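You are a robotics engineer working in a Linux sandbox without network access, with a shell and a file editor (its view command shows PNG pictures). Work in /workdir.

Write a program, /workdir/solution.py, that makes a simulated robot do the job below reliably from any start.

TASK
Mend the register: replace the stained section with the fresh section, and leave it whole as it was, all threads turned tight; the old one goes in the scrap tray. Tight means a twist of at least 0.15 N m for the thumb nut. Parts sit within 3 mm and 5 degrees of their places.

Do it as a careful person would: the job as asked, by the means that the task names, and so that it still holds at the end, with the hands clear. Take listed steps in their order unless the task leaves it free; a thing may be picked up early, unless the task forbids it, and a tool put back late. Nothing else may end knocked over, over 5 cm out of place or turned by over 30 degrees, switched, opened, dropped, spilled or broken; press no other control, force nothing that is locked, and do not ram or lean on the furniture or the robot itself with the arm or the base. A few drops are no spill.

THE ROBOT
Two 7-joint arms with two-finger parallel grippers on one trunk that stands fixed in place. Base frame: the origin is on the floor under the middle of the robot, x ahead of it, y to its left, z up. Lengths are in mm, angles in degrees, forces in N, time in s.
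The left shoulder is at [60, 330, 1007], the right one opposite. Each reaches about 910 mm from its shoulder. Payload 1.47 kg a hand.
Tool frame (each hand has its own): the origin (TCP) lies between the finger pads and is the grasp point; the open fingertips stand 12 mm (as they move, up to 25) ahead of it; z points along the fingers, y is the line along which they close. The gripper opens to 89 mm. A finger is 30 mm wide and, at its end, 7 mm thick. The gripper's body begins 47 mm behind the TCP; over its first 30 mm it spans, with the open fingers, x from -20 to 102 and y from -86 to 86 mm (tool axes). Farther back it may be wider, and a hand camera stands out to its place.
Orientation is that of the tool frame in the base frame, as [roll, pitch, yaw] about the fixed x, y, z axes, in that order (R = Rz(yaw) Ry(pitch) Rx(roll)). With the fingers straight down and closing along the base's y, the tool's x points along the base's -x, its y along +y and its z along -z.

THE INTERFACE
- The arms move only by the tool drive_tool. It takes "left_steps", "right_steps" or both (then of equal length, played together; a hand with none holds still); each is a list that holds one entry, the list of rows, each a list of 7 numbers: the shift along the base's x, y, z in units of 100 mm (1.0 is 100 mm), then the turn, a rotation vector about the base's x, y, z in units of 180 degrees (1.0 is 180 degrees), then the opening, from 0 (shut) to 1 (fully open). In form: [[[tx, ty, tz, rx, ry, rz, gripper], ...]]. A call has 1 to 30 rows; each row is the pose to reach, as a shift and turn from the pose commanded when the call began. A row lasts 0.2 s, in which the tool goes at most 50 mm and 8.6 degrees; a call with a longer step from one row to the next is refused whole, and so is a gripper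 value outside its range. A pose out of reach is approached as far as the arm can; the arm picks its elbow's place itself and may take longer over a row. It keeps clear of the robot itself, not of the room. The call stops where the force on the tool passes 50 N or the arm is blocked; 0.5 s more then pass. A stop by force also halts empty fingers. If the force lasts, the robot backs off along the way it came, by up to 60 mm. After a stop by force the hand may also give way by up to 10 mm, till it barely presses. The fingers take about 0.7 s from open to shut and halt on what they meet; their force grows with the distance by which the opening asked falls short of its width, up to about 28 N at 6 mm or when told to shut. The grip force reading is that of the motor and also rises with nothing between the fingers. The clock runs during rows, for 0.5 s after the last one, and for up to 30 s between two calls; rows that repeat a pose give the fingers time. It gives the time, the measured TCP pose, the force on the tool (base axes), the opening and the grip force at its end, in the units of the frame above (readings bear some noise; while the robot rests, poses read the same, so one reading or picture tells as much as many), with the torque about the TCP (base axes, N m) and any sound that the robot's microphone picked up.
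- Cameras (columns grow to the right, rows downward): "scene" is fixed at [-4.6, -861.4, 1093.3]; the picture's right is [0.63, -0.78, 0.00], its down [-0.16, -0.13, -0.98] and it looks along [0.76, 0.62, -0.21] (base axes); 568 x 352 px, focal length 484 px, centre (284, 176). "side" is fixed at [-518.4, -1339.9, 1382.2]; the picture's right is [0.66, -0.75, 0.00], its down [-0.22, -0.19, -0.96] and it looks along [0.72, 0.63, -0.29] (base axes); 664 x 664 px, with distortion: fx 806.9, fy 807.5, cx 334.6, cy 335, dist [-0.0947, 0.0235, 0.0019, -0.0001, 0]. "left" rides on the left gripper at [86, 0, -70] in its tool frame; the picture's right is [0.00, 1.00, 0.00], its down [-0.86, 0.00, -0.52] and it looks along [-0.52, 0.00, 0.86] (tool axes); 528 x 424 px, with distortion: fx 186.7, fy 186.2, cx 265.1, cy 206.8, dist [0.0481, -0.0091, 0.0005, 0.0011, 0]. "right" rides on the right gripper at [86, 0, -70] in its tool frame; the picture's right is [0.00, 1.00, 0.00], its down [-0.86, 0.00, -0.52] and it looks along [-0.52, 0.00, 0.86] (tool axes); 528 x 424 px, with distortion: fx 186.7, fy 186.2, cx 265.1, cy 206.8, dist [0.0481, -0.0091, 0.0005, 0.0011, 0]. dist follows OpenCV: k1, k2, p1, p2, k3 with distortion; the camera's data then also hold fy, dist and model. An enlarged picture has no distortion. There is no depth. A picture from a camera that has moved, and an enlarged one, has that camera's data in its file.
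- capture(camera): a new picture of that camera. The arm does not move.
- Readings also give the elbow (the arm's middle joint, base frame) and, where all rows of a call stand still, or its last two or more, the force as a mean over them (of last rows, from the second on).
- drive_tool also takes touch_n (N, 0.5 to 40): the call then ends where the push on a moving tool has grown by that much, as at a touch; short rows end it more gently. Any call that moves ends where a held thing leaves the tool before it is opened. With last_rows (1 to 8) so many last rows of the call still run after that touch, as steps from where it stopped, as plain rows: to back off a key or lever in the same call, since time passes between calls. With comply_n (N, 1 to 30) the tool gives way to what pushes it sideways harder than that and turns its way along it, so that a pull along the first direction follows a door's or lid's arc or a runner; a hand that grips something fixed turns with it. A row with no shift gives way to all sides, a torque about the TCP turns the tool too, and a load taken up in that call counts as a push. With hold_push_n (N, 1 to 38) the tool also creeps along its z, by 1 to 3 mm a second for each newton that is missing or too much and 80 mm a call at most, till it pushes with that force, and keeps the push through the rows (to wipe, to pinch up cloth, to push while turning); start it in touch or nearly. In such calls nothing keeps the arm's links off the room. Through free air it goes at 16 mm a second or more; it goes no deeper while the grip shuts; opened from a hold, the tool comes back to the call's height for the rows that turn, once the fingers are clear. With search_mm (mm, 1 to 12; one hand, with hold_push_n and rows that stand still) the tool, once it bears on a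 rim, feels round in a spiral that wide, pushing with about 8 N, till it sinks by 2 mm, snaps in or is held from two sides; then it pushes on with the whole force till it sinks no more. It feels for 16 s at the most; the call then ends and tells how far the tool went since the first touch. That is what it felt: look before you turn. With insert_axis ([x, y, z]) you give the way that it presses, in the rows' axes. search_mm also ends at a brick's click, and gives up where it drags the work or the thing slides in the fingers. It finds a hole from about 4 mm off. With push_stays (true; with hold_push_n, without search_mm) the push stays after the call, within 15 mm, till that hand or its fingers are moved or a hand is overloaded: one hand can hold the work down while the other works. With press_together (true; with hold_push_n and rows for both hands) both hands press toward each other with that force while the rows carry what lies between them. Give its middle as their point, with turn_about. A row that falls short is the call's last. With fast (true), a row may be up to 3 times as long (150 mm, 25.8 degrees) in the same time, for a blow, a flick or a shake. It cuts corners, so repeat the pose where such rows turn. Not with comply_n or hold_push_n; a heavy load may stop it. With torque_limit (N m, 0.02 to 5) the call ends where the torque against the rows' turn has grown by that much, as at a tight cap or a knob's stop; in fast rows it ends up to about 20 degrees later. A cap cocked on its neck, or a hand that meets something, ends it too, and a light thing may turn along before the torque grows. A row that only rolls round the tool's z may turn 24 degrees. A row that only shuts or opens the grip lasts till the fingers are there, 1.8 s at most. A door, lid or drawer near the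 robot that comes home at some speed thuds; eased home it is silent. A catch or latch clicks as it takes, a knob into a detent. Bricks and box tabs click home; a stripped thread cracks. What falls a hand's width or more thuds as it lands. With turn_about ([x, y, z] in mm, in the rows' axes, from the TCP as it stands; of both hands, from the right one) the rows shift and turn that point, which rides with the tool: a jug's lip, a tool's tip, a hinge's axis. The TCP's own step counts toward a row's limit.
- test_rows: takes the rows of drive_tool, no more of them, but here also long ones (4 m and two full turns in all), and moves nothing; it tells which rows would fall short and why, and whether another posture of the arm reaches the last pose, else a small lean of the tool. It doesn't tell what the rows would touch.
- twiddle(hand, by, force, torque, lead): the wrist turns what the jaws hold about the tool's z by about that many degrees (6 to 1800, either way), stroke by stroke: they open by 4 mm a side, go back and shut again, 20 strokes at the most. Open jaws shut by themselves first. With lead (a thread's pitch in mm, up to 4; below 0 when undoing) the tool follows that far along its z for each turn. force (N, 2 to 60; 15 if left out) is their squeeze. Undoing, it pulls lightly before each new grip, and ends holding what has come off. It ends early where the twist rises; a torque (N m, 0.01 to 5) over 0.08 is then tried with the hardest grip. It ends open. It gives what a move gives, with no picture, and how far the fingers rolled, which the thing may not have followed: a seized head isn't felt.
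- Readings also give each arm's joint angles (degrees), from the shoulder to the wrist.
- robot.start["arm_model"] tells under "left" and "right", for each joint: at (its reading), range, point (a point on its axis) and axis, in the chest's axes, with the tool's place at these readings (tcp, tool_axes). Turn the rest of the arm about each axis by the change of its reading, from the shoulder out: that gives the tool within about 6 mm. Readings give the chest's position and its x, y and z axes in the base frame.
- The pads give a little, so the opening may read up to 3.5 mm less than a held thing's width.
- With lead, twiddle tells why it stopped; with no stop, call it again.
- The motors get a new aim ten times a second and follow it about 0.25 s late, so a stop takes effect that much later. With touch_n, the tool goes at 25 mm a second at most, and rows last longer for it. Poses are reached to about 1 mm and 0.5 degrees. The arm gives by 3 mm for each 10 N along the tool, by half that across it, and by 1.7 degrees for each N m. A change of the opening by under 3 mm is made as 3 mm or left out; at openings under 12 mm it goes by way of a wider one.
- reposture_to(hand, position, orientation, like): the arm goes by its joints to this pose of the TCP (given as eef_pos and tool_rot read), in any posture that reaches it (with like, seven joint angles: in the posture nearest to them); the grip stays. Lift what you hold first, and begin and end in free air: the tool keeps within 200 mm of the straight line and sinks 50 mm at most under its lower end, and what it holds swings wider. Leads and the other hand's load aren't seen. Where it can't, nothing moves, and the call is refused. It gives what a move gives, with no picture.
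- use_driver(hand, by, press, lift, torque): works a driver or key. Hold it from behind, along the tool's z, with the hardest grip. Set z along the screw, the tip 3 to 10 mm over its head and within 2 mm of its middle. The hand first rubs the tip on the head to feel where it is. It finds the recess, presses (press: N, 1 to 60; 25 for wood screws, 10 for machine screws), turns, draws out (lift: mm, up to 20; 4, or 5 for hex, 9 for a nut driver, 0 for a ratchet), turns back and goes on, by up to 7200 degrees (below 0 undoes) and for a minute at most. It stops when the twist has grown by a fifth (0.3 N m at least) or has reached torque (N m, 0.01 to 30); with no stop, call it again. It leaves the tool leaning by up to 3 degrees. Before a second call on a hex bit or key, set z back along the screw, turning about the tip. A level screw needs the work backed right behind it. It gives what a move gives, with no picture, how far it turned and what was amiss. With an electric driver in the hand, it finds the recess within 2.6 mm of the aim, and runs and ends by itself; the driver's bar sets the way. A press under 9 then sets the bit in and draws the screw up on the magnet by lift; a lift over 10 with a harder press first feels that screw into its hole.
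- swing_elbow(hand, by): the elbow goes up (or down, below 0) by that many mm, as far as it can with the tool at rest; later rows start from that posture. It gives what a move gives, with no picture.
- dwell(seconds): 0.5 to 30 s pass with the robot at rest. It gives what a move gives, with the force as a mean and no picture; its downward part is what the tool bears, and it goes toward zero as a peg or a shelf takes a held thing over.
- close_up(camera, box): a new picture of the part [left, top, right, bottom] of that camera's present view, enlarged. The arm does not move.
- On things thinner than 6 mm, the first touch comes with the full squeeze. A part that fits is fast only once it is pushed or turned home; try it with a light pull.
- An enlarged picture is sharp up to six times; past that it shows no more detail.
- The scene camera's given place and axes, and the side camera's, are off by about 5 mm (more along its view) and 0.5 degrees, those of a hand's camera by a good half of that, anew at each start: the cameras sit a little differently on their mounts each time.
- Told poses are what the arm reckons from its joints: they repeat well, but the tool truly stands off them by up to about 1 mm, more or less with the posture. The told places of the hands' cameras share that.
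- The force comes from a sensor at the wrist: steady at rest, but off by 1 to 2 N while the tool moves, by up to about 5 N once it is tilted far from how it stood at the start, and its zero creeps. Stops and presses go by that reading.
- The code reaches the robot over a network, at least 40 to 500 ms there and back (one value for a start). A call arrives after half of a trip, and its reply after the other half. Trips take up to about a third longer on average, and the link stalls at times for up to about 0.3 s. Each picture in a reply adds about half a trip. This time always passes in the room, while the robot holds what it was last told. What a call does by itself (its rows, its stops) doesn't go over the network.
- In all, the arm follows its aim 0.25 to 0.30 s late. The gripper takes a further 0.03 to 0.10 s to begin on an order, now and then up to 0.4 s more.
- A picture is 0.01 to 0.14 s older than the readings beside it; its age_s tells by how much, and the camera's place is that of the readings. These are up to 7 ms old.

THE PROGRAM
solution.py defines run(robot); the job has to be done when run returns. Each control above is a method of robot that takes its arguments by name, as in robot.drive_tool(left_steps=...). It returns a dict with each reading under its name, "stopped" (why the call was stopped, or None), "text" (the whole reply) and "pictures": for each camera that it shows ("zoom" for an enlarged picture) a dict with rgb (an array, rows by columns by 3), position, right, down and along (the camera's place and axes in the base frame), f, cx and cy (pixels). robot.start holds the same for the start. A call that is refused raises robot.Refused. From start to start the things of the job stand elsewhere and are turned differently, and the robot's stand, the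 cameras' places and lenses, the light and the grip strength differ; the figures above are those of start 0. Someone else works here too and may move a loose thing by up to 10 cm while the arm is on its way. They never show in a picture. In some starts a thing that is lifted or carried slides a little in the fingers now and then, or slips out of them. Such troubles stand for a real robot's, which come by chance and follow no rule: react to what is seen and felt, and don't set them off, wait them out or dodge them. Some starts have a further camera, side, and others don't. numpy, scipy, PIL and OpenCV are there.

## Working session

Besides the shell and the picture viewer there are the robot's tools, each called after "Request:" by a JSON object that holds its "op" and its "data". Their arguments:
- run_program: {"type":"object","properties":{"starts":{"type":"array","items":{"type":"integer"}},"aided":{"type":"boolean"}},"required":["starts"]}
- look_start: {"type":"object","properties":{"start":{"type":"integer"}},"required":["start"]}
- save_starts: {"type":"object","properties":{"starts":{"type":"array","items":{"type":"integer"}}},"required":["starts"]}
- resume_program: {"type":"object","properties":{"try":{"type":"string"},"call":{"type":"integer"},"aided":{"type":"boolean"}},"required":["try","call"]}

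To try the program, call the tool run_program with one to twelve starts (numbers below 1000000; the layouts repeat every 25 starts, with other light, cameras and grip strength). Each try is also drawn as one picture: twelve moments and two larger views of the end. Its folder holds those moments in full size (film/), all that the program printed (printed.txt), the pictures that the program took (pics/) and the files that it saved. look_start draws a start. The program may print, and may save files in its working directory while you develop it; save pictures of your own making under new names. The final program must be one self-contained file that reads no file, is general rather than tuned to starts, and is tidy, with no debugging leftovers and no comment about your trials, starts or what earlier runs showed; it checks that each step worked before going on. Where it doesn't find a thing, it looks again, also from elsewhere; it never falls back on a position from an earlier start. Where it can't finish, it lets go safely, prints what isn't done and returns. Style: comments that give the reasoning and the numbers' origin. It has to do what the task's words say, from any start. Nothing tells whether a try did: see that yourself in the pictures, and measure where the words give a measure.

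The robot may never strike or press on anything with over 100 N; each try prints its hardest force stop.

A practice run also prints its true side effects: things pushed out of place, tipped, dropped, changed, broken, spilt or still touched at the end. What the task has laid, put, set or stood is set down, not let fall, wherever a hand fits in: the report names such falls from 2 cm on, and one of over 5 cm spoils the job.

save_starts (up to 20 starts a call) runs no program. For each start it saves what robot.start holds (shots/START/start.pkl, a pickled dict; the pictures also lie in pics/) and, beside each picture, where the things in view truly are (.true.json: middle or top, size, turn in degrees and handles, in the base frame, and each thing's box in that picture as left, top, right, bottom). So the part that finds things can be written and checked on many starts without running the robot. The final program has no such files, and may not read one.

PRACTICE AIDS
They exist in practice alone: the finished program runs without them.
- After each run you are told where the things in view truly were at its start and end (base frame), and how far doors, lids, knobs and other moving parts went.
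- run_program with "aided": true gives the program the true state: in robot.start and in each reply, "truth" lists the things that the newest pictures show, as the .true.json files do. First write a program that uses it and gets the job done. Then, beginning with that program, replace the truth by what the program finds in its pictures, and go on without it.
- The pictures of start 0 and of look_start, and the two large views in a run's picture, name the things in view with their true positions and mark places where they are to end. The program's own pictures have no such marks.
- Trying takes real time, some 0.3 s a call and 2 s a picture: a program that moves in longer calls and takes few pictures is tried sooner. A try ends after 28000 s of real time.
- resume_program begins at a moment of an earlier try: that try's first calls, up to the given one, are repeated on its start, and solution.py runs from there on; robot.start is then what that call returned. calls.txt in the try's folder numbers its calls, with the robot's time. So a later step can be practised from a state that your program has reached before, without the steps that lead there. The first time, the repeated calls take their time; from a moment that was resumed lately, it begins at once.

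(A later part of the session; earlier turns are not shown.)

```bash
cd /workdir; python3 -c "
import json,pickle,glob
for i in range(25):
    s=pickle.load(open(f'shots/{i}/start.pkl','rb'))
    print('==',i,list(s['pictures']),s['left_eef_pos'],s['right_eef_pos'],s['left_tool_rot'],s['right_tool_rot'],s['chest position'])
    p=s['pictures']['scene']; print('   scene',p['position'],p['along'],p['f'],p['rgb'].shape, 'hand',s['pictures']['left']['f'],s['pictures']['left']['rgb'].shape)
    T={}
    for f in glob.glob(f'shots/{i}/pics/*.true.json'):
        for t in json.load(open(f))['things']:
            T[(t['name'],str(t.get('centre')))]=t
    for k,t in sorted(T.items()):
        print('     ',t['name'],t.get('centre',t.get('top')),t['size'],t['yaw'],t.get('foot_top_z'))
"
```

```text
== 0 ['scene', 'right', 'left', 'side'] [457.2, 69.0, 990.7] [385.0, -257.0, 1080.0] [180.0, 0.0, 179.8] [180.0, 0.0, 179.9] [-0.1, -0.1, 1007.1]
   scene [  -4.6 -861.4 1093.3] [ 0.7593  0.6152 -0.2122] 483.6 (352, 568, 3) hand 186.7 (424, 528, 3)
      blue section [699.0, -174.0, 759.0] [168.0, 55.0, 9.0] -47.0 [755.0, 764.0]
      fresh section [803.0, 20.0, 751.0] [168.0, 55.0, 9.0] 85.0 [747.0, 756.0]
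      pink section [699.0, -174.0, 768.0] [168.0, 55.0, 9.0] -47.0 [764.0, 773.0]
      register back board [698.0, -174.0, 778.0] [170.0, 56.0, 62.0] -47.0 [747.0, 809.0]
      register front board [698.0, -174.0, 794.0] [170.0, 56.0, 8.0] -47.0 [790.0, 798.0]
      scrap tray [735.0, -441.0, 751.0] [94.0, 214.0] -98.0 None
      stained section [699.0, -174.0, 786.0] [168.0, 55.0, 9.0] -47.0 [781.0, 790.0]
      thumb nut [672.0, -123.0, 804.0] [24.0, 24.0, 11.0] -47.0 [798.0, 809.0]
      thumb nut [748.0, -203.0, 804.0] [24.0, 24.0, 11.0] -47.0 [798.0, 809.0]
      yellow section [699.0, -174.0, 777.0] [168.0, 55.0, 9.0] -47.0 [772.0, 781.0]
== 1 ['scene', 'right', 'left', 'side'] [357.6, 158.5, 1105.8] [435.5, -156.1, 1058.2] [-179.8, 0.0, 179.9] [180.0, 0.0, 179.9] [-0.1, -0.0, 1007.1]
   scene [ 298.5 -816.8 1486.6] [ 0.3972  0.6761 -0.6206] 476.2 (352, 568, 3) hand 186.7 (424, 528, 3)
      blue section [589.0, -6.0, 769.0] [168.0, 55.0, 9.0] -75.0 [765.0, 774.0]
      fresh section [794.0, 160.0, 761.0] [168.0, 55.0, 9.0] -42.0 [757.0, 766.0]
      pink section [589.0, -6.0, 778.0] [168.0, 55.0, 9.0] -75.0 [774.0, 783.0]
      register back board [588.0, -6.0, 788.0] [170.0, 56.0, 62.0] -75.0 [757.0, 819.0]
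      register front board [588.0, -6.0, 804.0] [170.0, 56.0, 8.0] -75.0 [800.0, 808.0]
      scrap tray [630.0, -257.0, 761.0] [94.0, 214.0] -60.0 None
      scrap tray [630.0, -257.0, 769.0] [100.0, 220.0, 25.0] -60.0 [757.0, 782.0]
      short work board [681.0, -106.0, 752.0] [620.0, 330.0, 9.0] -93.0 [748.0, 757.0]
      stained section [589.0, -6.0, 796.0] [168.0, 55.0, 9.0] -75.0 [791.0, 800.0]
      thumb nut [590.0, 51.0, 814.0] [24.0, 24.0, 11.0] -75.0 [808.0, 819.0]
      thumb nut [617.0, -55.0, 814.0] [24.0, 24.0, 11.0] -75.0 [808.0, 819.0]
      yellow section [589.0, -6.0, 787.0] [168.0, 55.0, 9.0] -75.0 [782.0, 791.0]
== 2 ['scene', 'right', 'left', 'side'] [397.1, 237.5, 1092.5] [385.7, -64.6, 1083.5] [-180.0, -0.1, 180.0] [179.9, -0.2, 180.0] [0.0, 0.1, 1007.0]
   scene [ 356.1  538.6 1540.4] [ 0.4775 -0.5685 -0.6699] 483.6 (352, 568, 3) hand 186.7 (424, 528, 3)
      blue section [737.0, 163.0, 771.0] [168.0, 55.0, 9.0] -112.0 [766.0, 775.0]
      fresh section [864.0, 184.0, 763.0] [168.0, 55.0, 9.0] -85.0 [758.0, 767.0]
      pink section [737.0, 163.0, 780.0] [168.0, 55.0, 9.0] -112.0 [775.0, 784.0]
      register back board [736.0, 163.0, 789.0] [170.0, 56.0, 62.0] -112.0 [758.0, 820.0]
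      register front board [736.0, 163.0, 806.0] [170.0, 56.0, 8.0] -112.0 [802.0, 810.0]
      scrap tray [748.0, -188.0, 762.0] [94.0, 214.0] 17.0 None
      stained section [737.0, 163.0, 797.0] [168.0, 55.0, 9.0] -112.0 [793.0, 802.0]
      thumb nut [731.0, 107.0, 815.0] [24.0, 24.0, 11.0] -112.0 [810.0, 821.0]
      thumb nut [772.0, 208.0, 815.0] [24.0, 24.0, 11.0] -112.0 [810.0, 821.0]
      yellow section [737.0, 163.0, 788.0] [168.0, 55.0, 9.0] -112.0 [784.0, 793.0]
== 3 ['scene', 'right', 'left', 'side'] [358.2, 157.7, 1095.5] [432.1, -167.5, 1017.4] [-179.9, -0.1, -179.9] [179.9, 0.0, 180.0] [0.1, 0.0, 1007.0]
   scene [  175.5 -1172.8  1237.8] [ 0.4332  0.8642 -0.256 ] 483.6 (352, 568, 3) hand 186.7 (424, 528, 3)
      blue section [688.0, 59.0, 767.0] [168.0, 55.0, 9.0] -44.0 [763.0, 772.0]
      fresh section [662.0, 254.0, 759.0] [168.0, 55.0, 9.0] 134.0 [755.0, 764.0]
      pink section [688.0, 59.0, 776.0] [168.0, 55.0, 9.0] -44.0 [772.0, 781.0]
      register back board [688.0, 58.0, 786.0] [170.0, 56.0, 62.0] -44.0 [755.0, 817.0]
      register front board [688.0, 58.0, 803.0] [170.0, 56.0, 8.0] -44.0 [799.0, 807.0]
      scrap tray [781.0, -177.0, 759.0] [94.0, 214.0] -83.0 None
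      scrap tray [781.0, -177.0, 767.0] [100.0, 220.0, 25.0] -83.0 [755.0, 780.0]
      short work board [702.0, 45.0, 750.0] [620.0, 330.0, 9.0] -83.0 [746.0, 755.0]
      stained section [688.0, 59.0, 794.0] [168.0, 55.0, 9.0] -44.0 [790.0, 799.0]
      thumb nut [659.0, 108.0, 812.0] [24.0, 24.0, 11.0] -44.0 [807.0, 818.0]
      thumb nut [738.0, 31.0, 812.0] [24.0, 24.0, 11.0] -44.0 [807.0, 818.0]
      yellow section [688.0, 59.0, 785.0] [168.0, 55.0, 9.0] -44.0 [781.0, 790.0]
== 4 ['scene', 'right', 'left', 'side'] [458.9, 273.0, 999.7] [446.0, -124.3, 983.9] [-179.9, 0.2, 180.0] [-180.0, 0.0, -180.0] [-0.0, -0.1, 1007.1]
   scene [ -205.9 -1469.2  1401.6] [ 0.5384  0.7907 -0.2915] 483.6 (352, 568, 3) hand 186.7 (424, 528, 3)
      blue section [630.0, 95.0, 757.0] [168.0, 55.0, 9.0] -39.0 [752.0, 761.0]
      fresh section [751.0, 177.0, 749.0] [168.0, 55.0, 9.0] 96.0 [744.0, 753.0]
      pink section [630.0, 95.0, 766.0] [168.0, 55.0, 9.0] -39.0 [761.0, 770.0]
      register back board [630.0, 94.0, 775.0] [170.0, 56.0, 62.0] -39.0 [744.0, 806.0]
      register front board [630.0, 94.0, 792.0] [170.0, 56.0, 8.0] -39.0 [788.0, 796.0]
      scrap tray [685.0, -187.0, 748.0] [94.0, 214.0] -177.0 None
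      scrap tray [685.0, -187.0, 757.0] [100.0, 220.0, 25.0] -177.0 [744.0, 769.0]
      short work board [684.0, -43.0, 740.0] [620.0, 330.0, 9.0] -84.0 [735.0, 744.0]
      stained section [630.0, 95.0, 784.0] [168.0, 55.0, 9.0] -39.0 [779.0, 788.0]
      thumb nut [597.0, 141.0, 802.0] [24.0, 24.0, 11.0] -39.0 [796.0, 807.0]
      thumb nut [683.0, 73.0, 802.0] [24.0, 24.0, 11.0] -39.0 [796.0, 807.0]
      yellow section [630.0, 95.0, 775.0] [168.0, 55.0, 9.0] -39.0 [770.0, 779.0]
== 5 ['scene', 'right', 'left', 'side'] [420.7, 193.0, 1079.7] [359.6, -155.9, 1091.7] [-180.0, 0.0, 180.0] [179.9, 0.0, 179.9] [-0.1, -0.1, 1007.0]
   scene [ 375.2 -878.6 1435.1] [ 0.3759  0.7305 -0.5702] 483.6 (352, 568, 3) hand 186.7 (424, 528, 3)
      blue section [629.0, -18.0, 760.0] [168.0, 55.0, 9.0] -115.0 [755.0, 764.0]
      fresh section [829.0, 64.0, 752.0] [168.0, 55.0, 9.0] -102.0 [747.0, 756.0]
      pink section [629.0, -18.0, 769.0] [168.0, 55.0, 9.0] -115.0 [764.0, 773.0]
      register back board [629.0, -17.0, 778.0] [170.0, 56.0, 62.0] -115.0 [747.0, 809.0]
      register front board [629.0, -17.0, 795.0] [170.0, 56.0, 8.0] -115.0 [791.0, 799.0]
      scrap tray [700.0, -228.0, 751.0] [94.0, 214.0] -60.0 None
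      stained section [629.0, -18.0, 787.0] [168.0, 55.0, 9.0] -115.0 [782.0, 791.0]
      thumb nut [619.0, -74.0, 805.0] [24.0, 24.0, 11.0] -115.0 [799.0, 810.0]
      thumb nut [667.0, 26.0, 805.0] [24.0, 24.0, 11.0] -115.0 [799.0, 810.0]
      yellow section [629.0, -18.0, 778.0] [168.0, 55.0, 9.0] -115.0 [773.0, 782.0]
== 6 ['scene', 'right', 'left', 'side'] [416.9, 201.4, 1064.1] [446.4, -121.7, 1040.7] [-180.0, 0.0, -179.9] [180.0, 0.0, -180.0] [-0.0, -0.0, 1007.0]
   scene [  -20.2 -1079.5  1196.2] [ 0.6083  0.7594 -0.2307] 483.6 (352, 568, 3) hand 186.7 (424, 528, 3)
      blue section [725.0, 127.0, 764.0] [168.0, 55.0, 9.0] -40.0 [759.0, 768.0]
      fresh section [897.0, 280.0, 756.0] [168.0, 55.0, 9.0] -107.0 [751.0, 760.0]
      pink section [725.0, 127.0, 773.0] [168.0, 55.0, 9.0] -40.0 [768.0, 777.0]
      register back board [725.0, 126.0, 782.0] [170.0, 56.0, 62.0] -40.0 [751.0, 813.0]
      register front board [725.0, 126.0, 799.0] [170.0, 56.0, 8.0] -40.0 [795.0, 803.0]
      scrap tray [692.0, -171.0, 755.0] [94.0, 214.0] 175.0 None
      scrap tray [692.0, -171.0, 764.0] [100.0, 220.0, 25.0] 175.0 [751.0, 776.0]
      stained section [725.0, 127.0, 791.0] [168.0, 55.0, 9.0] -40.0 [786.0, 795.0]
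      thumb nut [693.0, 174.0, 809.0] [24.0, 24.0, 11.0] -40.0 [803.0, 814.0]
      thumb nut [777.0, 103.0, 809.0] [24.0, 24.0, 11.0] -40.0 [803.0, 814.0]
      yellow section [725.0, 127.0, 782.0] [168.0, 55.0, 9.0] -40.0 [777.0, 786.0]
== 7 ['scene', 'right', 'left', 'side'] [402.8, 228.1, 1091.1] [428.3, -174.6, 1011.0] [180.0, 0.0, -180.0] [-179.9, 0.0, -179.9] [0.1, -0.1, 1007.0]
   scene [   85.1 -1189.8  1159.5] [ 0.4865  0.8494 -0.2045] 483.6 (352, 568, 3) hand 186.7 (424, 528, 3)
      blue section [683.0, 119.0, 766.0] [168.0, 55.0, 9.0] -70.0 [761.0, 770.0]
      fresh section [718.0, -44.0, 758.0] [168.0, 55.0, 9.0] 166.0 [753.0, 762.0]
      pink section [683.0, 119.0, 775.0] [168.0, 55.0, 9.0] -70.0 [770.0, 779.0]
      register back board [682.0, 119.0, 784.0] [170.0, 56.0, 62.0] -70.0 [753.0, 815.0]
      register front board [682.0, 119.0, 801.0] [170.0, 56.0, 8.0] -70.0 [797.0, 805.0]
      scrap tray [706.0, -272.0, 757.0] [94.0, 214.0] -94.0 None
      scrap tray [706.0, -272.0, 766.0] [100.0, 220.0, 25.0] -94.0 [753.0, 778.0]
      short work board [674.0, -39.0, 749.0] [620.0, 330.0, 9.0] -94.0 [744.0, 753.0]
      stained section [683.0, 119.0, 793.0] [168.0, 55.0, 9.0] -70.0 [788.0, 797.0]
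      thumb nut [678.0, 176.0, 810.0] [24.0, 24.0, 11.0] -70.0 [805.0, 816.0]
      thumb nut [717.0, 73.0, 810.0] [24.0, 24.0, 11.0] -70.0 [805.0, 816.0]
      yellow section [683.0, 119.0, 784.0] [168.0, 55.0, 9.0] -70.0 [779.0, 788.0]
== 8 ['scene', 'right', 'left', 'side'] [368.1, 133.9, 1086.1] [406.5, -221.9, 1095.8] [-180.0, 0.0, 180.0] [-179.9, 0.0, 179.9] [-0.1, 0.0, 1006.8]
   scene [ 358.4 -777.4 1423.7] [ 0.3839  0.726  -0.5705] 483.6 (352, 568, 3) hand 186.7 (424, 528, 3)
      blue section [620.0, -10.0, 761.0] [168.0, 55.0, 9.0] -88.0 [757.0, 766.0]
      fresh section [763.0, 85.0, 753.0] [168.0, 55.0, 9.0] 113.0 [749.0, 758.0]
      pink section [620.0, -10.0, 770.0] [168.0, 55.0, 9.0] -88.0 [766.0, 775.0]
      register back board [619.0, -10.0, 780.0] [170.0, 56.0, 62.0] -88.0 [749.0, 811.0]
      register front board [619.0, -10.0, 797.0] [170.0, 56.0, 8.0] -88.0 [792.0, 801.0]
      scrap tray [763.0, -202.0, 753.0] [94.0, 214.0] -86.0 None
      stained section [620.0, -10.0, 788.0] [168.0, 55.0, 9.0] -88.0 [784.0, 793.0]
      thumb nut [633.0, 46.0, 806.0] [24.0, 24.0, 11.0] -88.0 [800.0, 811.0]
      thumb nut [637.0, -64.0, 806.0] [24.0, 24.0, 11.0] -88.0 [800.0, 811.0]
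      yellow section [620.0, -10.0, 779.0] [168.0, 55.0, 9.0] -88.0 [775.0, 784.0]
== 9 ['scene', 'right', 'left', 'side'] [436.6, 152.5, 1019.5] [456.8, -228.4, 1024.2] [179.9, -0.1, 179.9] [180.0, 0.0, 180.0] [-0.0, -0.0, 1007.0]
   scene [ 400.5  374.6 1566.2] [ 0.3175 -0.5906 -0.7419] 447.8 (352, 568, 3) hand 186.7 (424, 528, 3)
      blue section [664.0, -66.0, 753.0] [168.0, 55.0, 9.0] -113.0 [749.0, 758.0]
      fresh section [753.0, 85.0, 745.0] [168.0, 55.0, 9.0] 9.0 [741.0, 750.0]
      pink section [664.0, -66.0, 762.0] [168.0, 55.0, 9.0] -113.0 [758.0, 767.0]
      register back board [663.0, -65.0, 772.0] [170.0, 56.0, 62.0] -113.0 [741.0, 803.0]
      register front board [663.0, -65.0, 789.0] [170.0, 56.0, 8.0] -113.0 [785.0, 793.0]
      scrap tray [724.0, -273.0, 745.0] [94.0, 214.0] -95.0 None
      scrap tray [724.0, -273.0, 753.0] [100.0, 220.0, 25.0] -95.0 [741.0, 766.0]
      short work board [694.0, -39.0, 736.0] [620.0, 330.0, 9.0] -95.0 [732.0, 741.0]
      stained section [664.0, -66.0, 780.0] [168.0, 55.0, 9.0] -113.0 [776.0, 785.0]
      thumb nut [657.0, -122.0, 798.0] [24.0, 24.0, 11.0] -113.0 [793.0, 804.0]
      thumb nut [699.0, -21.0, 798.0] [24.0, 24.0, 11.0] -113.0 [793.0, 804.0]
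      yellow section [664.0, -66.0, 771.0] [168.0, 55.0, 9.0] -113.0 [767.0, 776.0]
== 10 ['scene', 'right', 'left', 'side'] [425.7, 181.5, 1011.0] [422.3, -189.6, 1060.6] [-180.0, -0.1, 180.0] [179.8, -0.1, 179.8] [0.1, 0.1, 1007.0]
   scene [ 419.8  588.9 1444.5] [ 0.3216 -0.7126 -0.6236] 483.6 (352, 568, 3) hand 186.7 (424, 528, 3)
      blue section [688.0, -3.0, 768.0] [168.0, 55.0, 9.0] -108.0 [763.0, 772.0]
      fresh section [753.0, 171.0, 760.0] [168.0, 55.0, 9.0] 159.0 [755.0, 764.0]
      pink section [688.0, -3.0, 777.0] [168.0, 55.0, 9.0] -108.0 [772.0, 781.0]
      register back board [687.0, -3.0, 786.0] [170.0, 56.0, 62.0] -108.0 [755.0, 817.0]
      register front board [688.0, -3.0, 803.0] [170.0, 56.0, 8.0] -108.0 [799.0, 807.0]
      scrap tray [760.0, -212.0, 759.0] [94.0, 214.0] -88.0 None
      short work board [702.0, 16.0, 751.0] [620.0, 330.0, 9.0] -88.0 [746.0, 755.0]
      stained section [688.0, -3.0, 795.0] [168.0, 55.0, 9.0] -108.0 [790.0, 799.0]
      thumb nut [686.0, -60.0, 813.0] [24.0, 24.0, 11.0] -108.0 [807.0, 818.0]
      thumb nut [719.0, 44.0, 813.0] [24.0, 24.0, 11.0] -108.0 [807.0, 818.0]
      yellow section [688.0, -3.0, 786.0] [168.0, 55.0, 9.0] -108.0 [781.0, 790.0]
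== 11 ['scene', 'right', 'left', 'side'] [440.7, 141.7, 1040.1] [417.3, -200.1, 1079.6] [-180.0, -0.1, -179.9] [-180.0, 0.1, 180.0] [0.1, -0.0, 1006.8]
   scene [ 298.3 -547.5 1616. ] [ 0.5248  0.3495 -0.7762] 483.6 (352, 568, 3) hand 186.7 (424, 528, 3)
      blue section [687.0, -97.0, 765.0] [168.0, 55.0, 9.0] -88.0 [760.0, 769.0]
      fresh section [751.0, 109.0, 757.0] [168.0, 55.0, 9.0] 157.0 [752.0, 761.0]
      pink section [687.0, -97.0, 774.0] [168.0, 55.0, 9.0] -88.0 [769.0, 778.0]
      register back board [687.0, -97.0, 783.0] [170.0, 56.0, 62.0] -88.0 [752.0, 814.0]
      register front board [687.0, -97.0, 800.0] [170.0, 56.0, 8.0] -88.0 [796.0, 804.0]
      scrap tray [756.0, -274.0, 756.0] [94.0, 214.0] -87.0 None
      short work board [695.0, -46.0, 748.0] [620.0, 330.0, 9.0] -87.0 [743.0, 752.0]
      stained section [687.0, -97.0, 792.0] [168.0, 55.0, 9.0] -88.0 [787.0, 796.0]
      thumb nut [700.0, -41.0, 810.0] [24.0, 24.0, 11.0] -88.0 [804.0, 815.0]
      thumb nut [705.0, -151.0, 810.0] [24.0, 24.0, 11.0] -88.0 [804.0, 815.0]
      yellow section [687.0, -97.0, 783.0] [168.0, 55.0, 9.0] -88.0 [778.0, 787.0]
== 12 ['scene', 'right', 'left', 'side'] [443.1, 133.3, 995.0] [412.5, -210.2, 1059.1] [180.0, -0.1, 180.0] [179.9, 0.0, 179.9] [0.1, 0.0, 1007.1]
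   scene [ 431.1 -756.2 1525.1] [ 0.3751  0.6309 -0.6792] 483.6 (352, 568, 3) hand 186.7 (424, 528, 3)
      blue section [625.0, 3.0, 753.0] [168.0, 55.0, 9.0] -73.0 [748.0, 757.0]
      fresh section [792.0, 152.0, 745.0] [168.0, 55.0, 9.0] -148.0 [740.0, 749.0]
      pink section [625.0, 3.0, 762.0] [168.0, 55.0, 9.0] -73.0 [757.0, 766.0]
      register back board [624.0, 3.0, 771.0] [170.0, 56.0, 62.0] -73.0 [740.0, 802.0]
      register front board [624.0, 3.0, 788.0] [170.0, 56.0, 8.0] -73.0 [784.0, 792.0]
      scrap tray [737.0, -273.0, 744.0] [94.0, 214.0] -91.0 None
      short work board [691.0, -42.0, 736.0] [620.0, 330.0, 9.0] -91.0 [731.0, 740.0]
      stained section [625.0, 3.0, 780.0] [168.0, 55.0, 9.0] -73.0 [775.0, 784.0]
      thumb nut [624.0, 60.0, 798.0] [24.0, 24.0, 11.0] -73.0 [792.0, 803.0]
      thumb nut [656.0, -45.0, 798.0] [24.0, 24.0, 11.0] -73.0 [792.0, 803.0]
      yellow section [625.0, 3.0, 771.0] [168.0, 55.0, 9.0] -73.0 [766.0, 775.0]
== 13 ['scene', 'right', 'left', 'side'] [427.6, 177.3, 1001.8] [389.2, -249.4, 1061.3] [180.0, 0.0, -179.9] [179.9, 0.0, -179.8] [0.1, 0.1, 1007.0]
   scene [ 488.6  547.6 1498. ] [ 0.1958 -0.7064 -0.6802] 446.3 (352, 568, 3) hand 186.7 (424, 528, 3)
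      blue section [673.0, -61.0, 757.0] [168.0, 55.0, 9.0] -47.0 [753.0, 762.0]
      fresh section [758.0, 113.0, 749.0] [168.0, 55.0, 9.0] -96.0 [745.0, 754.0]
      pink section [673.0, -61.0, 766.0] [168.0, 55.0, 9.0] -47.0 [762.0, 771.0]
      register back board [672.0, -61.0, 776.0] [170.0, 56.0, 62.0] -47.0 [745.0, 807.0]
      register front board [672.0, -61.0, 793.0] [170.0, 56.0, 8.0] -47.0 [789.0, 797.0]
      scrap tray [730.0, -323.0, 749.0] [94.0, 214.0] -95.0 None
      stained section [673.0, -61.0, 784.0] [168.0, 55.0, 9.0] -47.0 [780.0, 789.0]
      thumb nut [646.0, -10.0, 802.0] [24.0, 24.0, 11.0] -47.0 [797.0, 808.0]
      thumb nut [721.0, -91.0, 802.0] [24.0, 24.0, 11.0] -47.0 [797.0, 808.0]
      yellow section [673.0, -61.0, 775.0] [168.0, 55.0, 9.0] -47.0 [771.0, 780.0]
== 14 ['scene', 'right', 'left', 'side'] [444.2, 129.5, 1017.3] [455.9, -255.7, 1064.8] [-180.0, 0.0, -179.9] [-180.0, 0.0, 180.0] [0.0, 0.2, 1007.0]
   scene [ 375.9 -588.7 1643.3] [ 0.3575  0.4694 -0.8074] 483.6 (352, 568, 3) hand 186.7 (424, 528, 3)
      blue section [655.0, -107.0, 764.0] [168.0, 55.0, 9.0] -128.0 [759.0, 768.0]
      fresh section [762.0, 72.0, 756.0] [168.0, 55.0, 9.0] 15.0 [751.0, 760.0]
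      pink section [655.0, -107.0, 773.0] [168.0, 55.0, 9.0] -128.0 [768.0, 777.0]
      register back board [655.0, -107.0, 782.0] [170.0, 56.0, 62.0] -128.0 [751.0, 813.0]
      register front board [655.0, -107.0, 799.0] [170.0, 56.0, 8.0] -128.0 [795.0, 803.0]
      scrap tray [730.0, -311.0, 755.0] [94.0, 214.0] -93.0 None
      scrap tray [730.0, -311.0, 764.0] [100.0, 220.0, 25.0] -93.0 [751.0, 776.0]
      short work board [693.0, -79.0, 747.0] [620.0, 330.0, 9.0] -93.0 [742.0, 751.0]
      stained section [655.0, -107.0, 791.0] [168.0, 55.0, 9.0] -128.0 [786.0, 795.0]
      thumb nut [633.0, -160.0, 809.0] [24.0, 24.0, 11.0] -128.0 [803.0, 814.0]
      thumb nut [701.0, -73.0, 809.0] [24.0, 24.0, 11.0] -128.0 [803.0, 814.0]
      yellow section [655.0, -107.0, 782.0] [168.0, 55.0, 9.0] -128.0 [777.0, 786.0]
== 15 ['scene', 'right', 'left', 'side'] [400.6, 232.5, 1077.2] [435.5, -156.2, 1016.8] [180.0, 0.0, -179.9] [180.0, 0.0, -179.9] [0.0, -0.0, 1006.9]
   scene [ 265.5  617.9 1366.7] [ 0.3882 -0.7427 -0.5457] 483.6 (352, 568, 3) hand 186.7 (424, 528, 3)
      blue section [602.0, 144.0, 762.0] [168.0, 55.0, 9.0] -110.0 [757.0, 766.0]
      fresh section [749.0, -45.0, 754.0] [168.0, 55.0, 9.0] 21.0 [749.0, 758.0]
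      pink section [602.0, 144.0, 771.0] [168.0, 55.0, 9.0] -110.0 [766.0, 775.0]
      register back board [601.0, 144.0, 780.0] [170.0, 56.0, 62.0] -110.0 [749.0, 811.0]
      register front board [601.0, 144.0, 797.0] [170.0, 56.0, 8.0] -110.0 [793.0, 801.0]
      scrap tray [733.0, -230.0, 753.0] [94.0, 214.0] -88.0 None
      scrap tray [733.0, -230.0, 762.0] [100.0, 220.0, 25.0] -88.0 [749.0, 774.0]
      short work board [674.0, -2.0, 745.0] [620.0, 330.0, 9.0] -88.0 [740.0, 749.0]
      stained section [602.0, 144.0, 788.0] [168.0, 55.0, 9.0] -110.0 [784.0, 793.0]
      thumb nut [597.0, 87.0, 806.0] [24.0, 24.0, 11.0] -110.0 [801.0, 812.0]
      thumb nut [635.0, 190.0, 806.0] [24.0, 24.0, 11.0] -110.0 [801.0, 812.0]
      yellow section [602.0, 144.0, 779.0] [168.0, 55.0, 9.0] -110.0 [775.0, 784.0]
== 16 ['scene', 'right', 'left', 'side'] [496.2, 83.7, 1103.1] [425.3, -298.2, 1081.0] [180.0, 0.0, 180.0] [180.0, 0.0, -180.0] [-0.1, 0.0, 1007.0]
   scene [ 397.9  600.2 1091.1] [ 0.2232 -0.9473 -0.2299] 483.6 (352, 568, 3) hand 186.7 (424, 528, 3)
      blue section [722.0, -207.0, 767.0] [168.0, 55.0, 9.0] -139.0 [763.0, 772.0]
      fresh section [609.0, -26.0, 759.0] [168.0, 55.0, 9.0] 170.0 [755.0, 764.0]
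      pink section [722.0, -207.0, 776.0] [168.0, 55.0, 9.0] -139.0 [772.0, 781.0]
      register back board [722.0, -206.0, 786.0] [170.0, 56.0, 62.0] -139.0 [755.0, 817.0]
      register front board [722.0, -206.0, 803.0] [170.0, 56.0, 8.0] -139.0 [799.0, 807.0]
      scrap tray [717.0, -408.0, 759.0] [94.0, 214.0] -95.0 None
      scrap tray [717.0, -408.0, 767.0] [100.0, 220.0, 25.0] -95.0 [755.0, 780.0]
      short work board [687.0, -174.0, 750.0] [620.0, 330.0, 9.0] -95.0 [746.0, 755.0]
      stained section [722.0, -207.0, 794.0] [168.0, 55.0, 9.0] -139.0 [790.0, 799.0]
      thumb nut [691.0, -254.0, 812.0] [24.0, 24.0, 11.0] -139.0 [807.0, 818.0]
      thumb nut [774.0, -182.0, 812.0] [24.0, 24.0, 11.0] -139.0 [807.0, 818.0]
      yellow section [722.0, -207.0, 785.0] [168.0, 55.0, 9.0] -139.0 [781.0, 790.0]
== 17 ['scene', 'right', 'left', 'side'] [354.3, 298.3, 1102.7] [382.6, -82.4, 1095.2] [-180.0, 0.0, 180.0] [-180.0, 0.0, 180.0] [-0.1, -0.0, 1006.8]
   scene [ 206.  -819.7 1084.6] [ 0.5241  0.8287 -0.1964] 479.8 (352, 568, 3) hand 186.7 (424, 528, 3)
      blue section [605.0, 208.0, 766.0] [168.0, 55.0, 9.0] -54.0 [762.0, 771.0]
      fresh section [764.0, 271.0, 758.0] [168.0, 55.0, 9.0] -129.0 [754.0, 763.0]
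      pink section [605.0, 208.0, 775.0] [168.0, 55.0, 9.0] -54.0 [771.0, 780.0]
      register back board [605.0, 208.0, 785.0] [170.0, 56.0, 62.0] -54.0 [754.0, 816.0]
      register front board [605.0, 208.0, 802.0] [170.0, 56.0, 8.0] -54.0 [798.0, 806.0]
      scrap tray [760.0, -183.0, 758.0] [94.0, 214.0] -83.0 None
      stained section [605.0, 208.0, 793.0] [168.0, 55.0, 9.0] -54.0 [789.0, 798.0]
      thumb nut [585.0, 261.0, 811.0] [24.0, 24.0, 11.0] -54.0 [806.0, 817.0]
      thumb nut [650.0, 173.0, 811.0] [24.0, 24.0, 11.0] -54.0 [806.0, 817.0]
      yellow section [605.0, 208.0, 784.0] [168.0, 55.0, 9.0] -54.0 [780.0, 789.0]
== 18 ['scene', 'right', 'left', 'side'] [375.9, 109.1, 1068.9] [420.6, -194.4, 1052.9] [-180.0, 0.0, -180.0] [180.0, 0.1, -180.0] [0.0, 0.1, 1007.1]
   scene [ 443.3  496.4 1605.7] [ 0.2343 -0.6119 -0.7554] 416.2 (352, 568, 3) hand 186.7 (424, 528, 3)
      blue section [708.0, -46.0, 752.0] [168.0, 55.0, 9.0] -137.0 [748.0, 757.0]
      fresh section [721.0, 161.0, 744.0] [168.0, 55.0, 9.0] 82.0 [740.0, 749.0]
      pink section [708.0, -46.0, 761.0] [168.0, 55.0, 9.0] -137.0 [757.0, 766.0]
      register back board [707.0, -46.0, 771.0] [170.0, 56.0, 62.0] -137.0 [740.0, 802.0]
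      register front board [707.0, -46.0, 788.0] [170.0, 56.0, 8.0] -137.0 [784.0, 792.0]
      scrap tray [761.0, -238.0, 744.0] [94.0, 214.0] -92.0 None
      stained section [708.0, -46.0, 779.0] [168.0, 55.0, 9.0] -137.0 [775.0, 784.0]
      thumb nut [678.0, -95.0, 797.0] [24.0, 24.0, 11.0] -137.0 [792.0, 803.0]
      thumb nut [758.0, -20.0, 797.0] [24.0, 24.0, 11.0] -137.0 [792.0, 803.0]
      yellow section [708.0, -46.0, 770.0] [168.0, 55.0, 9.0] -137.0 [766.0, 775.0]
== 19 ['scene', 'right', 'left', 'side'] [375.2, 110.4, 1105.0] [424.8, -184.6, 1068.8] [-180.0, 0.0, 179.9] [180.0, 0.0, -180.0] [-0.1, 0.0, 1007.2]
   scene [ 270.9  516.8 1422.5] [ 0.3954 -0.7129 -0.5791] 483.6 (352, 568, 3) hand 186.7 (424, 528, 3)
      blue section [670.0, -73.0, 769.0] [168.0, 55.0, 9.0] -45.0 [764.0, 773.0]
      fresh section [754.0, 89.0, 761.0] [168.0, 55.0, 9.0] -43.0 [756.0, 765.0]
      pink section [670.0, -73.0, 778.0] [168.0, 55.0, 9.0] -45.0 [773.0, 782.0]
      register back board [669.0, -74.0, 787.0] [170.0, 56.0, 62.0] -45.0 [756.0, 818.0]
      register front board [669.0, -74.0, 804.0] [170.0, 56.0, 8.0] -45.0 [800.0, 808.0]
      scrap tray [601.0, -282.0, 760.0] [94.0, 214.0] 144.0 None
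      scrap tray [601.0, -282.0, 769.0] [100.0, 220.0, 25.0] 144.0 [756.0, 781.0]
      short work board [679.0, -139.0, 752.0] [620.0, 330.0, 9.0] -98.0 [747.0, 756.0]
      stained section [670.0, -73.0, 796.0] [168.0, 55.0, 9.0] -45.0 [791.0, 800.0]
      thumb nut [642.0, -23.0, 814.0] [24.0, 24.0, 11.0] -45.0 [808.0, 819.0]
      thumb nut [719.0, -102.0, 814.0] [24.0, 24.0, 11.0] -45.0 [808.0, 819.0]
      yellow section [670.0, -73.0, 787.0] [168.0, 55.0, 9.0] -45.0 [782.0, 791.0]
== 20 ['scene', 'right', 'left', 'side'] [463.7, 264.7, 1011.9] [372.5, -121.7, 1079.7] [-179.9, 0.1, -180.0] [-180.0, 0.0, 179.9] [-0.1, 0.1, 1006.8]
   scene [ 460.1 -674.7 1525.4] [ 0.2809  0.6738 -0.6834] 460.5 (352, 568, 3) hand 186.7 (424, 528, 3)
      blue section [663.0, 172.0, 759.0] [168.0, 55.0, 9.0] -48.0 [754.0, 763.0]
      fresh section [797.0, -11.0, 751.0] [168.0, 55.0, 9.0] 2.0 [746.0, 755.0]
      pink section [663.0, 172.0, 768.0] [168.0, 55.0, 9.0] -48.0 [763.0, 772.0]
      register back board [663.0, 171.0, 777.0] [170.0, 56.0, 62.0] -48.0 [746.0, 808.0]
      register front board [663.0, 171.0, 794.0] [170.0, 56.0, 8.0] -48.0 [790.0, 798.0]
      scrap tray [765.0, -220.0, 750.0] [94.0, 214.0] -85.0 None
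      short work board [695.0, 5.0, 742.0] [620.0, 330.0, 9.0] -85.0 [737.0, 746.0]
      stained section [663.0, 172.0, 786.0] [168.0, 55.0, 9.0] -48.0 [781.0, 790.0]
      thumb nut [638.0, 223.0, 804.0] [24.0, 24.0, 11.0] -48.0 [798.0, 809.0]
      thumb nut [711.0, 141.0, 804.0] [24.0, 24.0, 11.0] -48.0 [798.0, 809.0]
      yellow section [663.0, 172.0, 777.0] [168.0, 55.0, 9.0] -48.0 [772.0, 781.0]
== 21 ['scene', 'right', 'left', 'side'] [402.7, 228.4, 1051.4] [385.3, -70.3, 1068.5] [-179.8, 0.1, -179.8] [180.0, 0.0, -180.0] [0.0, 0.0, 1007.1]
   scene [ 672.2 -769.  1494.8] [ 0.0643  0.7553 -0.6522] 433.6 (352, 568, 3) hand 186.7 (424, 528, 3)
      blue section [668.0, 146.0, 766.0] [168.0, 55.0, 9.0] -56.0 [761.0, 770.0]
      fresh section [840.0, 269.0, 758.0] [168.0, 55.0, 9.0] 94.0 [753.0, 762.0]
      pink section [668.0, 146.0, 775.0] [168.0, 55.0, 9.0] -56.0 [770.0, 779.0]
      register back board [668.0, 145.0, 784.0] [170.0, 56.0, 62.0] -56.0 [753.0, 815.0]
      register front board [668.0, 145.0, 801.0] [170.0, 56.0, 8.0] -56.0 [797.0, 805.0]
      scrap tray [650.0, -135.0, 757.0] [94.0, 214.0] -147.0 None
      scrap tray [650.0, -135.0, 766.0] [100.0, 220.0, 25.0] -147.0 [753.0, 778.0]
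      stained section [668.0, 146.0, 793.0] [168.0, 55.0, 9.0] -56.0 [788.0, 797.0]
      thumb nut [650.0, 200.0, 811.0] [24.0, 24.0, 11.0] -56.0 [805.0, 816.0]
      thumb nut [712.0, 109.0, 811.0] [24.0, 24.0, 11.0] -56.0 [805.0, 816.0]
      yellow section [668.0, 146.0, 784.0] [168.0, 55.0, 9.0] -56.0 [779.0, 788.0]
== 22 ['scene', 'right', 'left', 'side'] [378.9, 99.7, 1064.3] [453.2, -283.0, 998.0] [180.0, 0.0, 179.9] [-180.0, -0.1, 179.9] [-0.0, -0.1, 1006.9]
   scene [ 402.  -867.3 1515.9] [ 0.3674  0.6464 -0.6687] 483.6 (352, 568, 3) hand 186.7 (424, 528, 3)
      blue section [668.0, -44.0, 753.0] [168.0, 55.0, 9.0] -86.0 [749.0, 758.0]
      fresh section [830.0, 22.0, 745.0] [168.0, 55.0, 9.0] 20.0 [741.0, 750.0]
      pink section [668.0, -44.0, 762.0] [168.0, 55.0, 9.0] -86.0 [758.0, 767.0]
      register back board [667.0, -44.0, 772.0] [170.0, 56.0, 62.0] -86.0 [741.0, 803.0]
      register front board [667.0, -44.0, 789.0] [170.0, 56.0, 8.0] -86.0 [784.0, 793.0]
      scrap tray [635.0, -292.0, 745.0] [94.0, 214.0] 118.0 None
      scrap tray [635.0, -292.0, 753.0] [100.0, 220.0, 25.0] 118.0 [741.0, 766.0]
      short work board [718.0, -165.0, 736.0] [620.0, 330.0, 9.0] -95.0 [732.0, 741.0]
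      stained section [668.0, -44.0, 780.0] [168.0, 55.0, 9.0] -86.0 [776.0, 785.0]
      thumb nut [679.0, 12.0, 798.0] [24.0, 24.0, 11.0] -86.0 [792.0, 803.0]
      thumb nut [688.0, -97.0, 798.0] [24.0, 24.0, 11.0] -86.0 [792.0, 803.0]
      yellow section [668.0, -44.0, 771.0] [168.0, 55.0, 9.0] -86.0 [767.0, 776.0]
== 23 ['scene', 'right', 'left', 'side'] [444.2, 129.9, 1033.7] [424.7, -183.7, 1014.8] [-180.0, 0.0, -180.0] [180.0, -0.1, 179.9] [0.1, -0.0, 1007.0]
   scene [ 113.4 -916.9 1675.3] [ 0.4941  0.6023 -0.627 ] 483.6 (352, 568, 3) hand 186.7 (424, 528, 3)
      blue section [670.0, -90.0, 752.0] [168.0, 55.0, 9.0] -58.0 [748.0, 757.0]
      fresh section [695.0, 134.0, 744.0] [168.0, 55.0, 9.0] 34.0 [740.0, 749.0]
      pink section [670.0, -90.0, 761.0] [168.0, 55.0, 9.0] -58.0 [757.0, 766.0]
      register back board [670.0, -91.0, 771.0] [170.0, 56.0, 62.0] -58.0 [740.0, 802.0]
      register front board [670.0, -91.0, 788.0] [170.0, 56.0, 8.0] -58.0 [784.0, 792.0]
      scrap tray [759.0, -266.0, 744.0] [94.0, 214.0] -90.0 None
      scrap tray [759.0, -266.0, 752.0] [100.0, 220.0, 25.0] -90.0 [740.0, 765.0]
      short work board [707.0, -36.0, 735.0] [620.0, 330.0, 9.0] -90.0 [731.0, 740.0]
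      stained section [670.0, -90.0, 779.0] [168.0, 55.0, 9.0] -58.0 [775.0, 784.0]
      thumb nut [654.0, -36.0, 797.0] [24.0, 24.0, 11.0] -58.0 [792.0, 803.0]
      thumb nut [713.0, -129.0, 797.0] [24.0, 24.0, 11.0] -58.0 [792.0, 803.0]
      yellow section [670.0, -90.0, 770.0] [168.0, 55.0, 9.0] -58.0 [766.0, 775.0]
== 24 ['scene', 'right', 'left', 'side'] [382.1, 82.0, 1089.4] [500.2, -250.7, 1014.7] [-179.9, 0.0, -179.9] [-179.9, 0.0, 180.0] [-0.1, -0.0, 1007.1]
   scene [ 464.3 -665.8 1680.3] [ 0.3808  0.4226 -0.8224] 483.6 (352, 568, 3) hand 186.7 (424, 528, 3)
      blue section [713.0, -85.0, 766.0] [168.0, 55.0, 9.0] -87.0 [761.0, 770.0]
      fresh section [745.0, 125.0, 758.0] [168.0, 55.0, 9.0] 74.0 [753.0, 762.0]
      pink section [713.0, -85.0, 775.0] [168.0, 55.0, 9.0] -87.0 [770.0, 779.0]
      register back board [713.0, -85.0, 784.0] [170.0, 56.0, 62.0] -87.0 [753.0, 815.0]
      register front board [713.0, -85.0, 801.0] [170.0, 56.0, 8.0] -87.0 [797.0, 805.0]
      scrap tray [780.0, -312.0, 757.0] [94.0, 214.0] -89.0 None
      scrap tray [780.0, -312.0, 766.0] [100.0, 220.0, 25.0] -89.0 [753.0, 778.0]
      short work board [725.0, -83.0, 749.0] [620.0, 330.0, 9.0] -89.0 [744.0, 753.0]
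      stained section [713.0, -85.0, 792.0] [168.0, 55.0, 9.0] -87.0 [788.0, 797.0]
      thumb nut [726.0, -30.0, 810.0] [24.0, 24.0, 11.0] -87.0 [805.0, 816.0]
      thumb nut [732.0, -139.0, 810.0] [24.0, 24.0, 11.0] -87.0 [805.0, 816.0]
      yellow section [713.0, -85.0, 783.0] [168.0, 55.0, 9.0] -87.0 [779.0, 788.0]
```

```bash
cd /workdir; mkdir -p view; python3 -c "
from PIL import Image
W=Image.new('RGB',(2000,1500))
for i in range(25):
    im=Image.open(f'shots/{i}/pics/000_scene.png'); im.thumbnail((400,300)); W.paste(im,((i%5)*400,(i//5)*300))
W.save('view/scenes.png')
"
```

```text
(no output)
```

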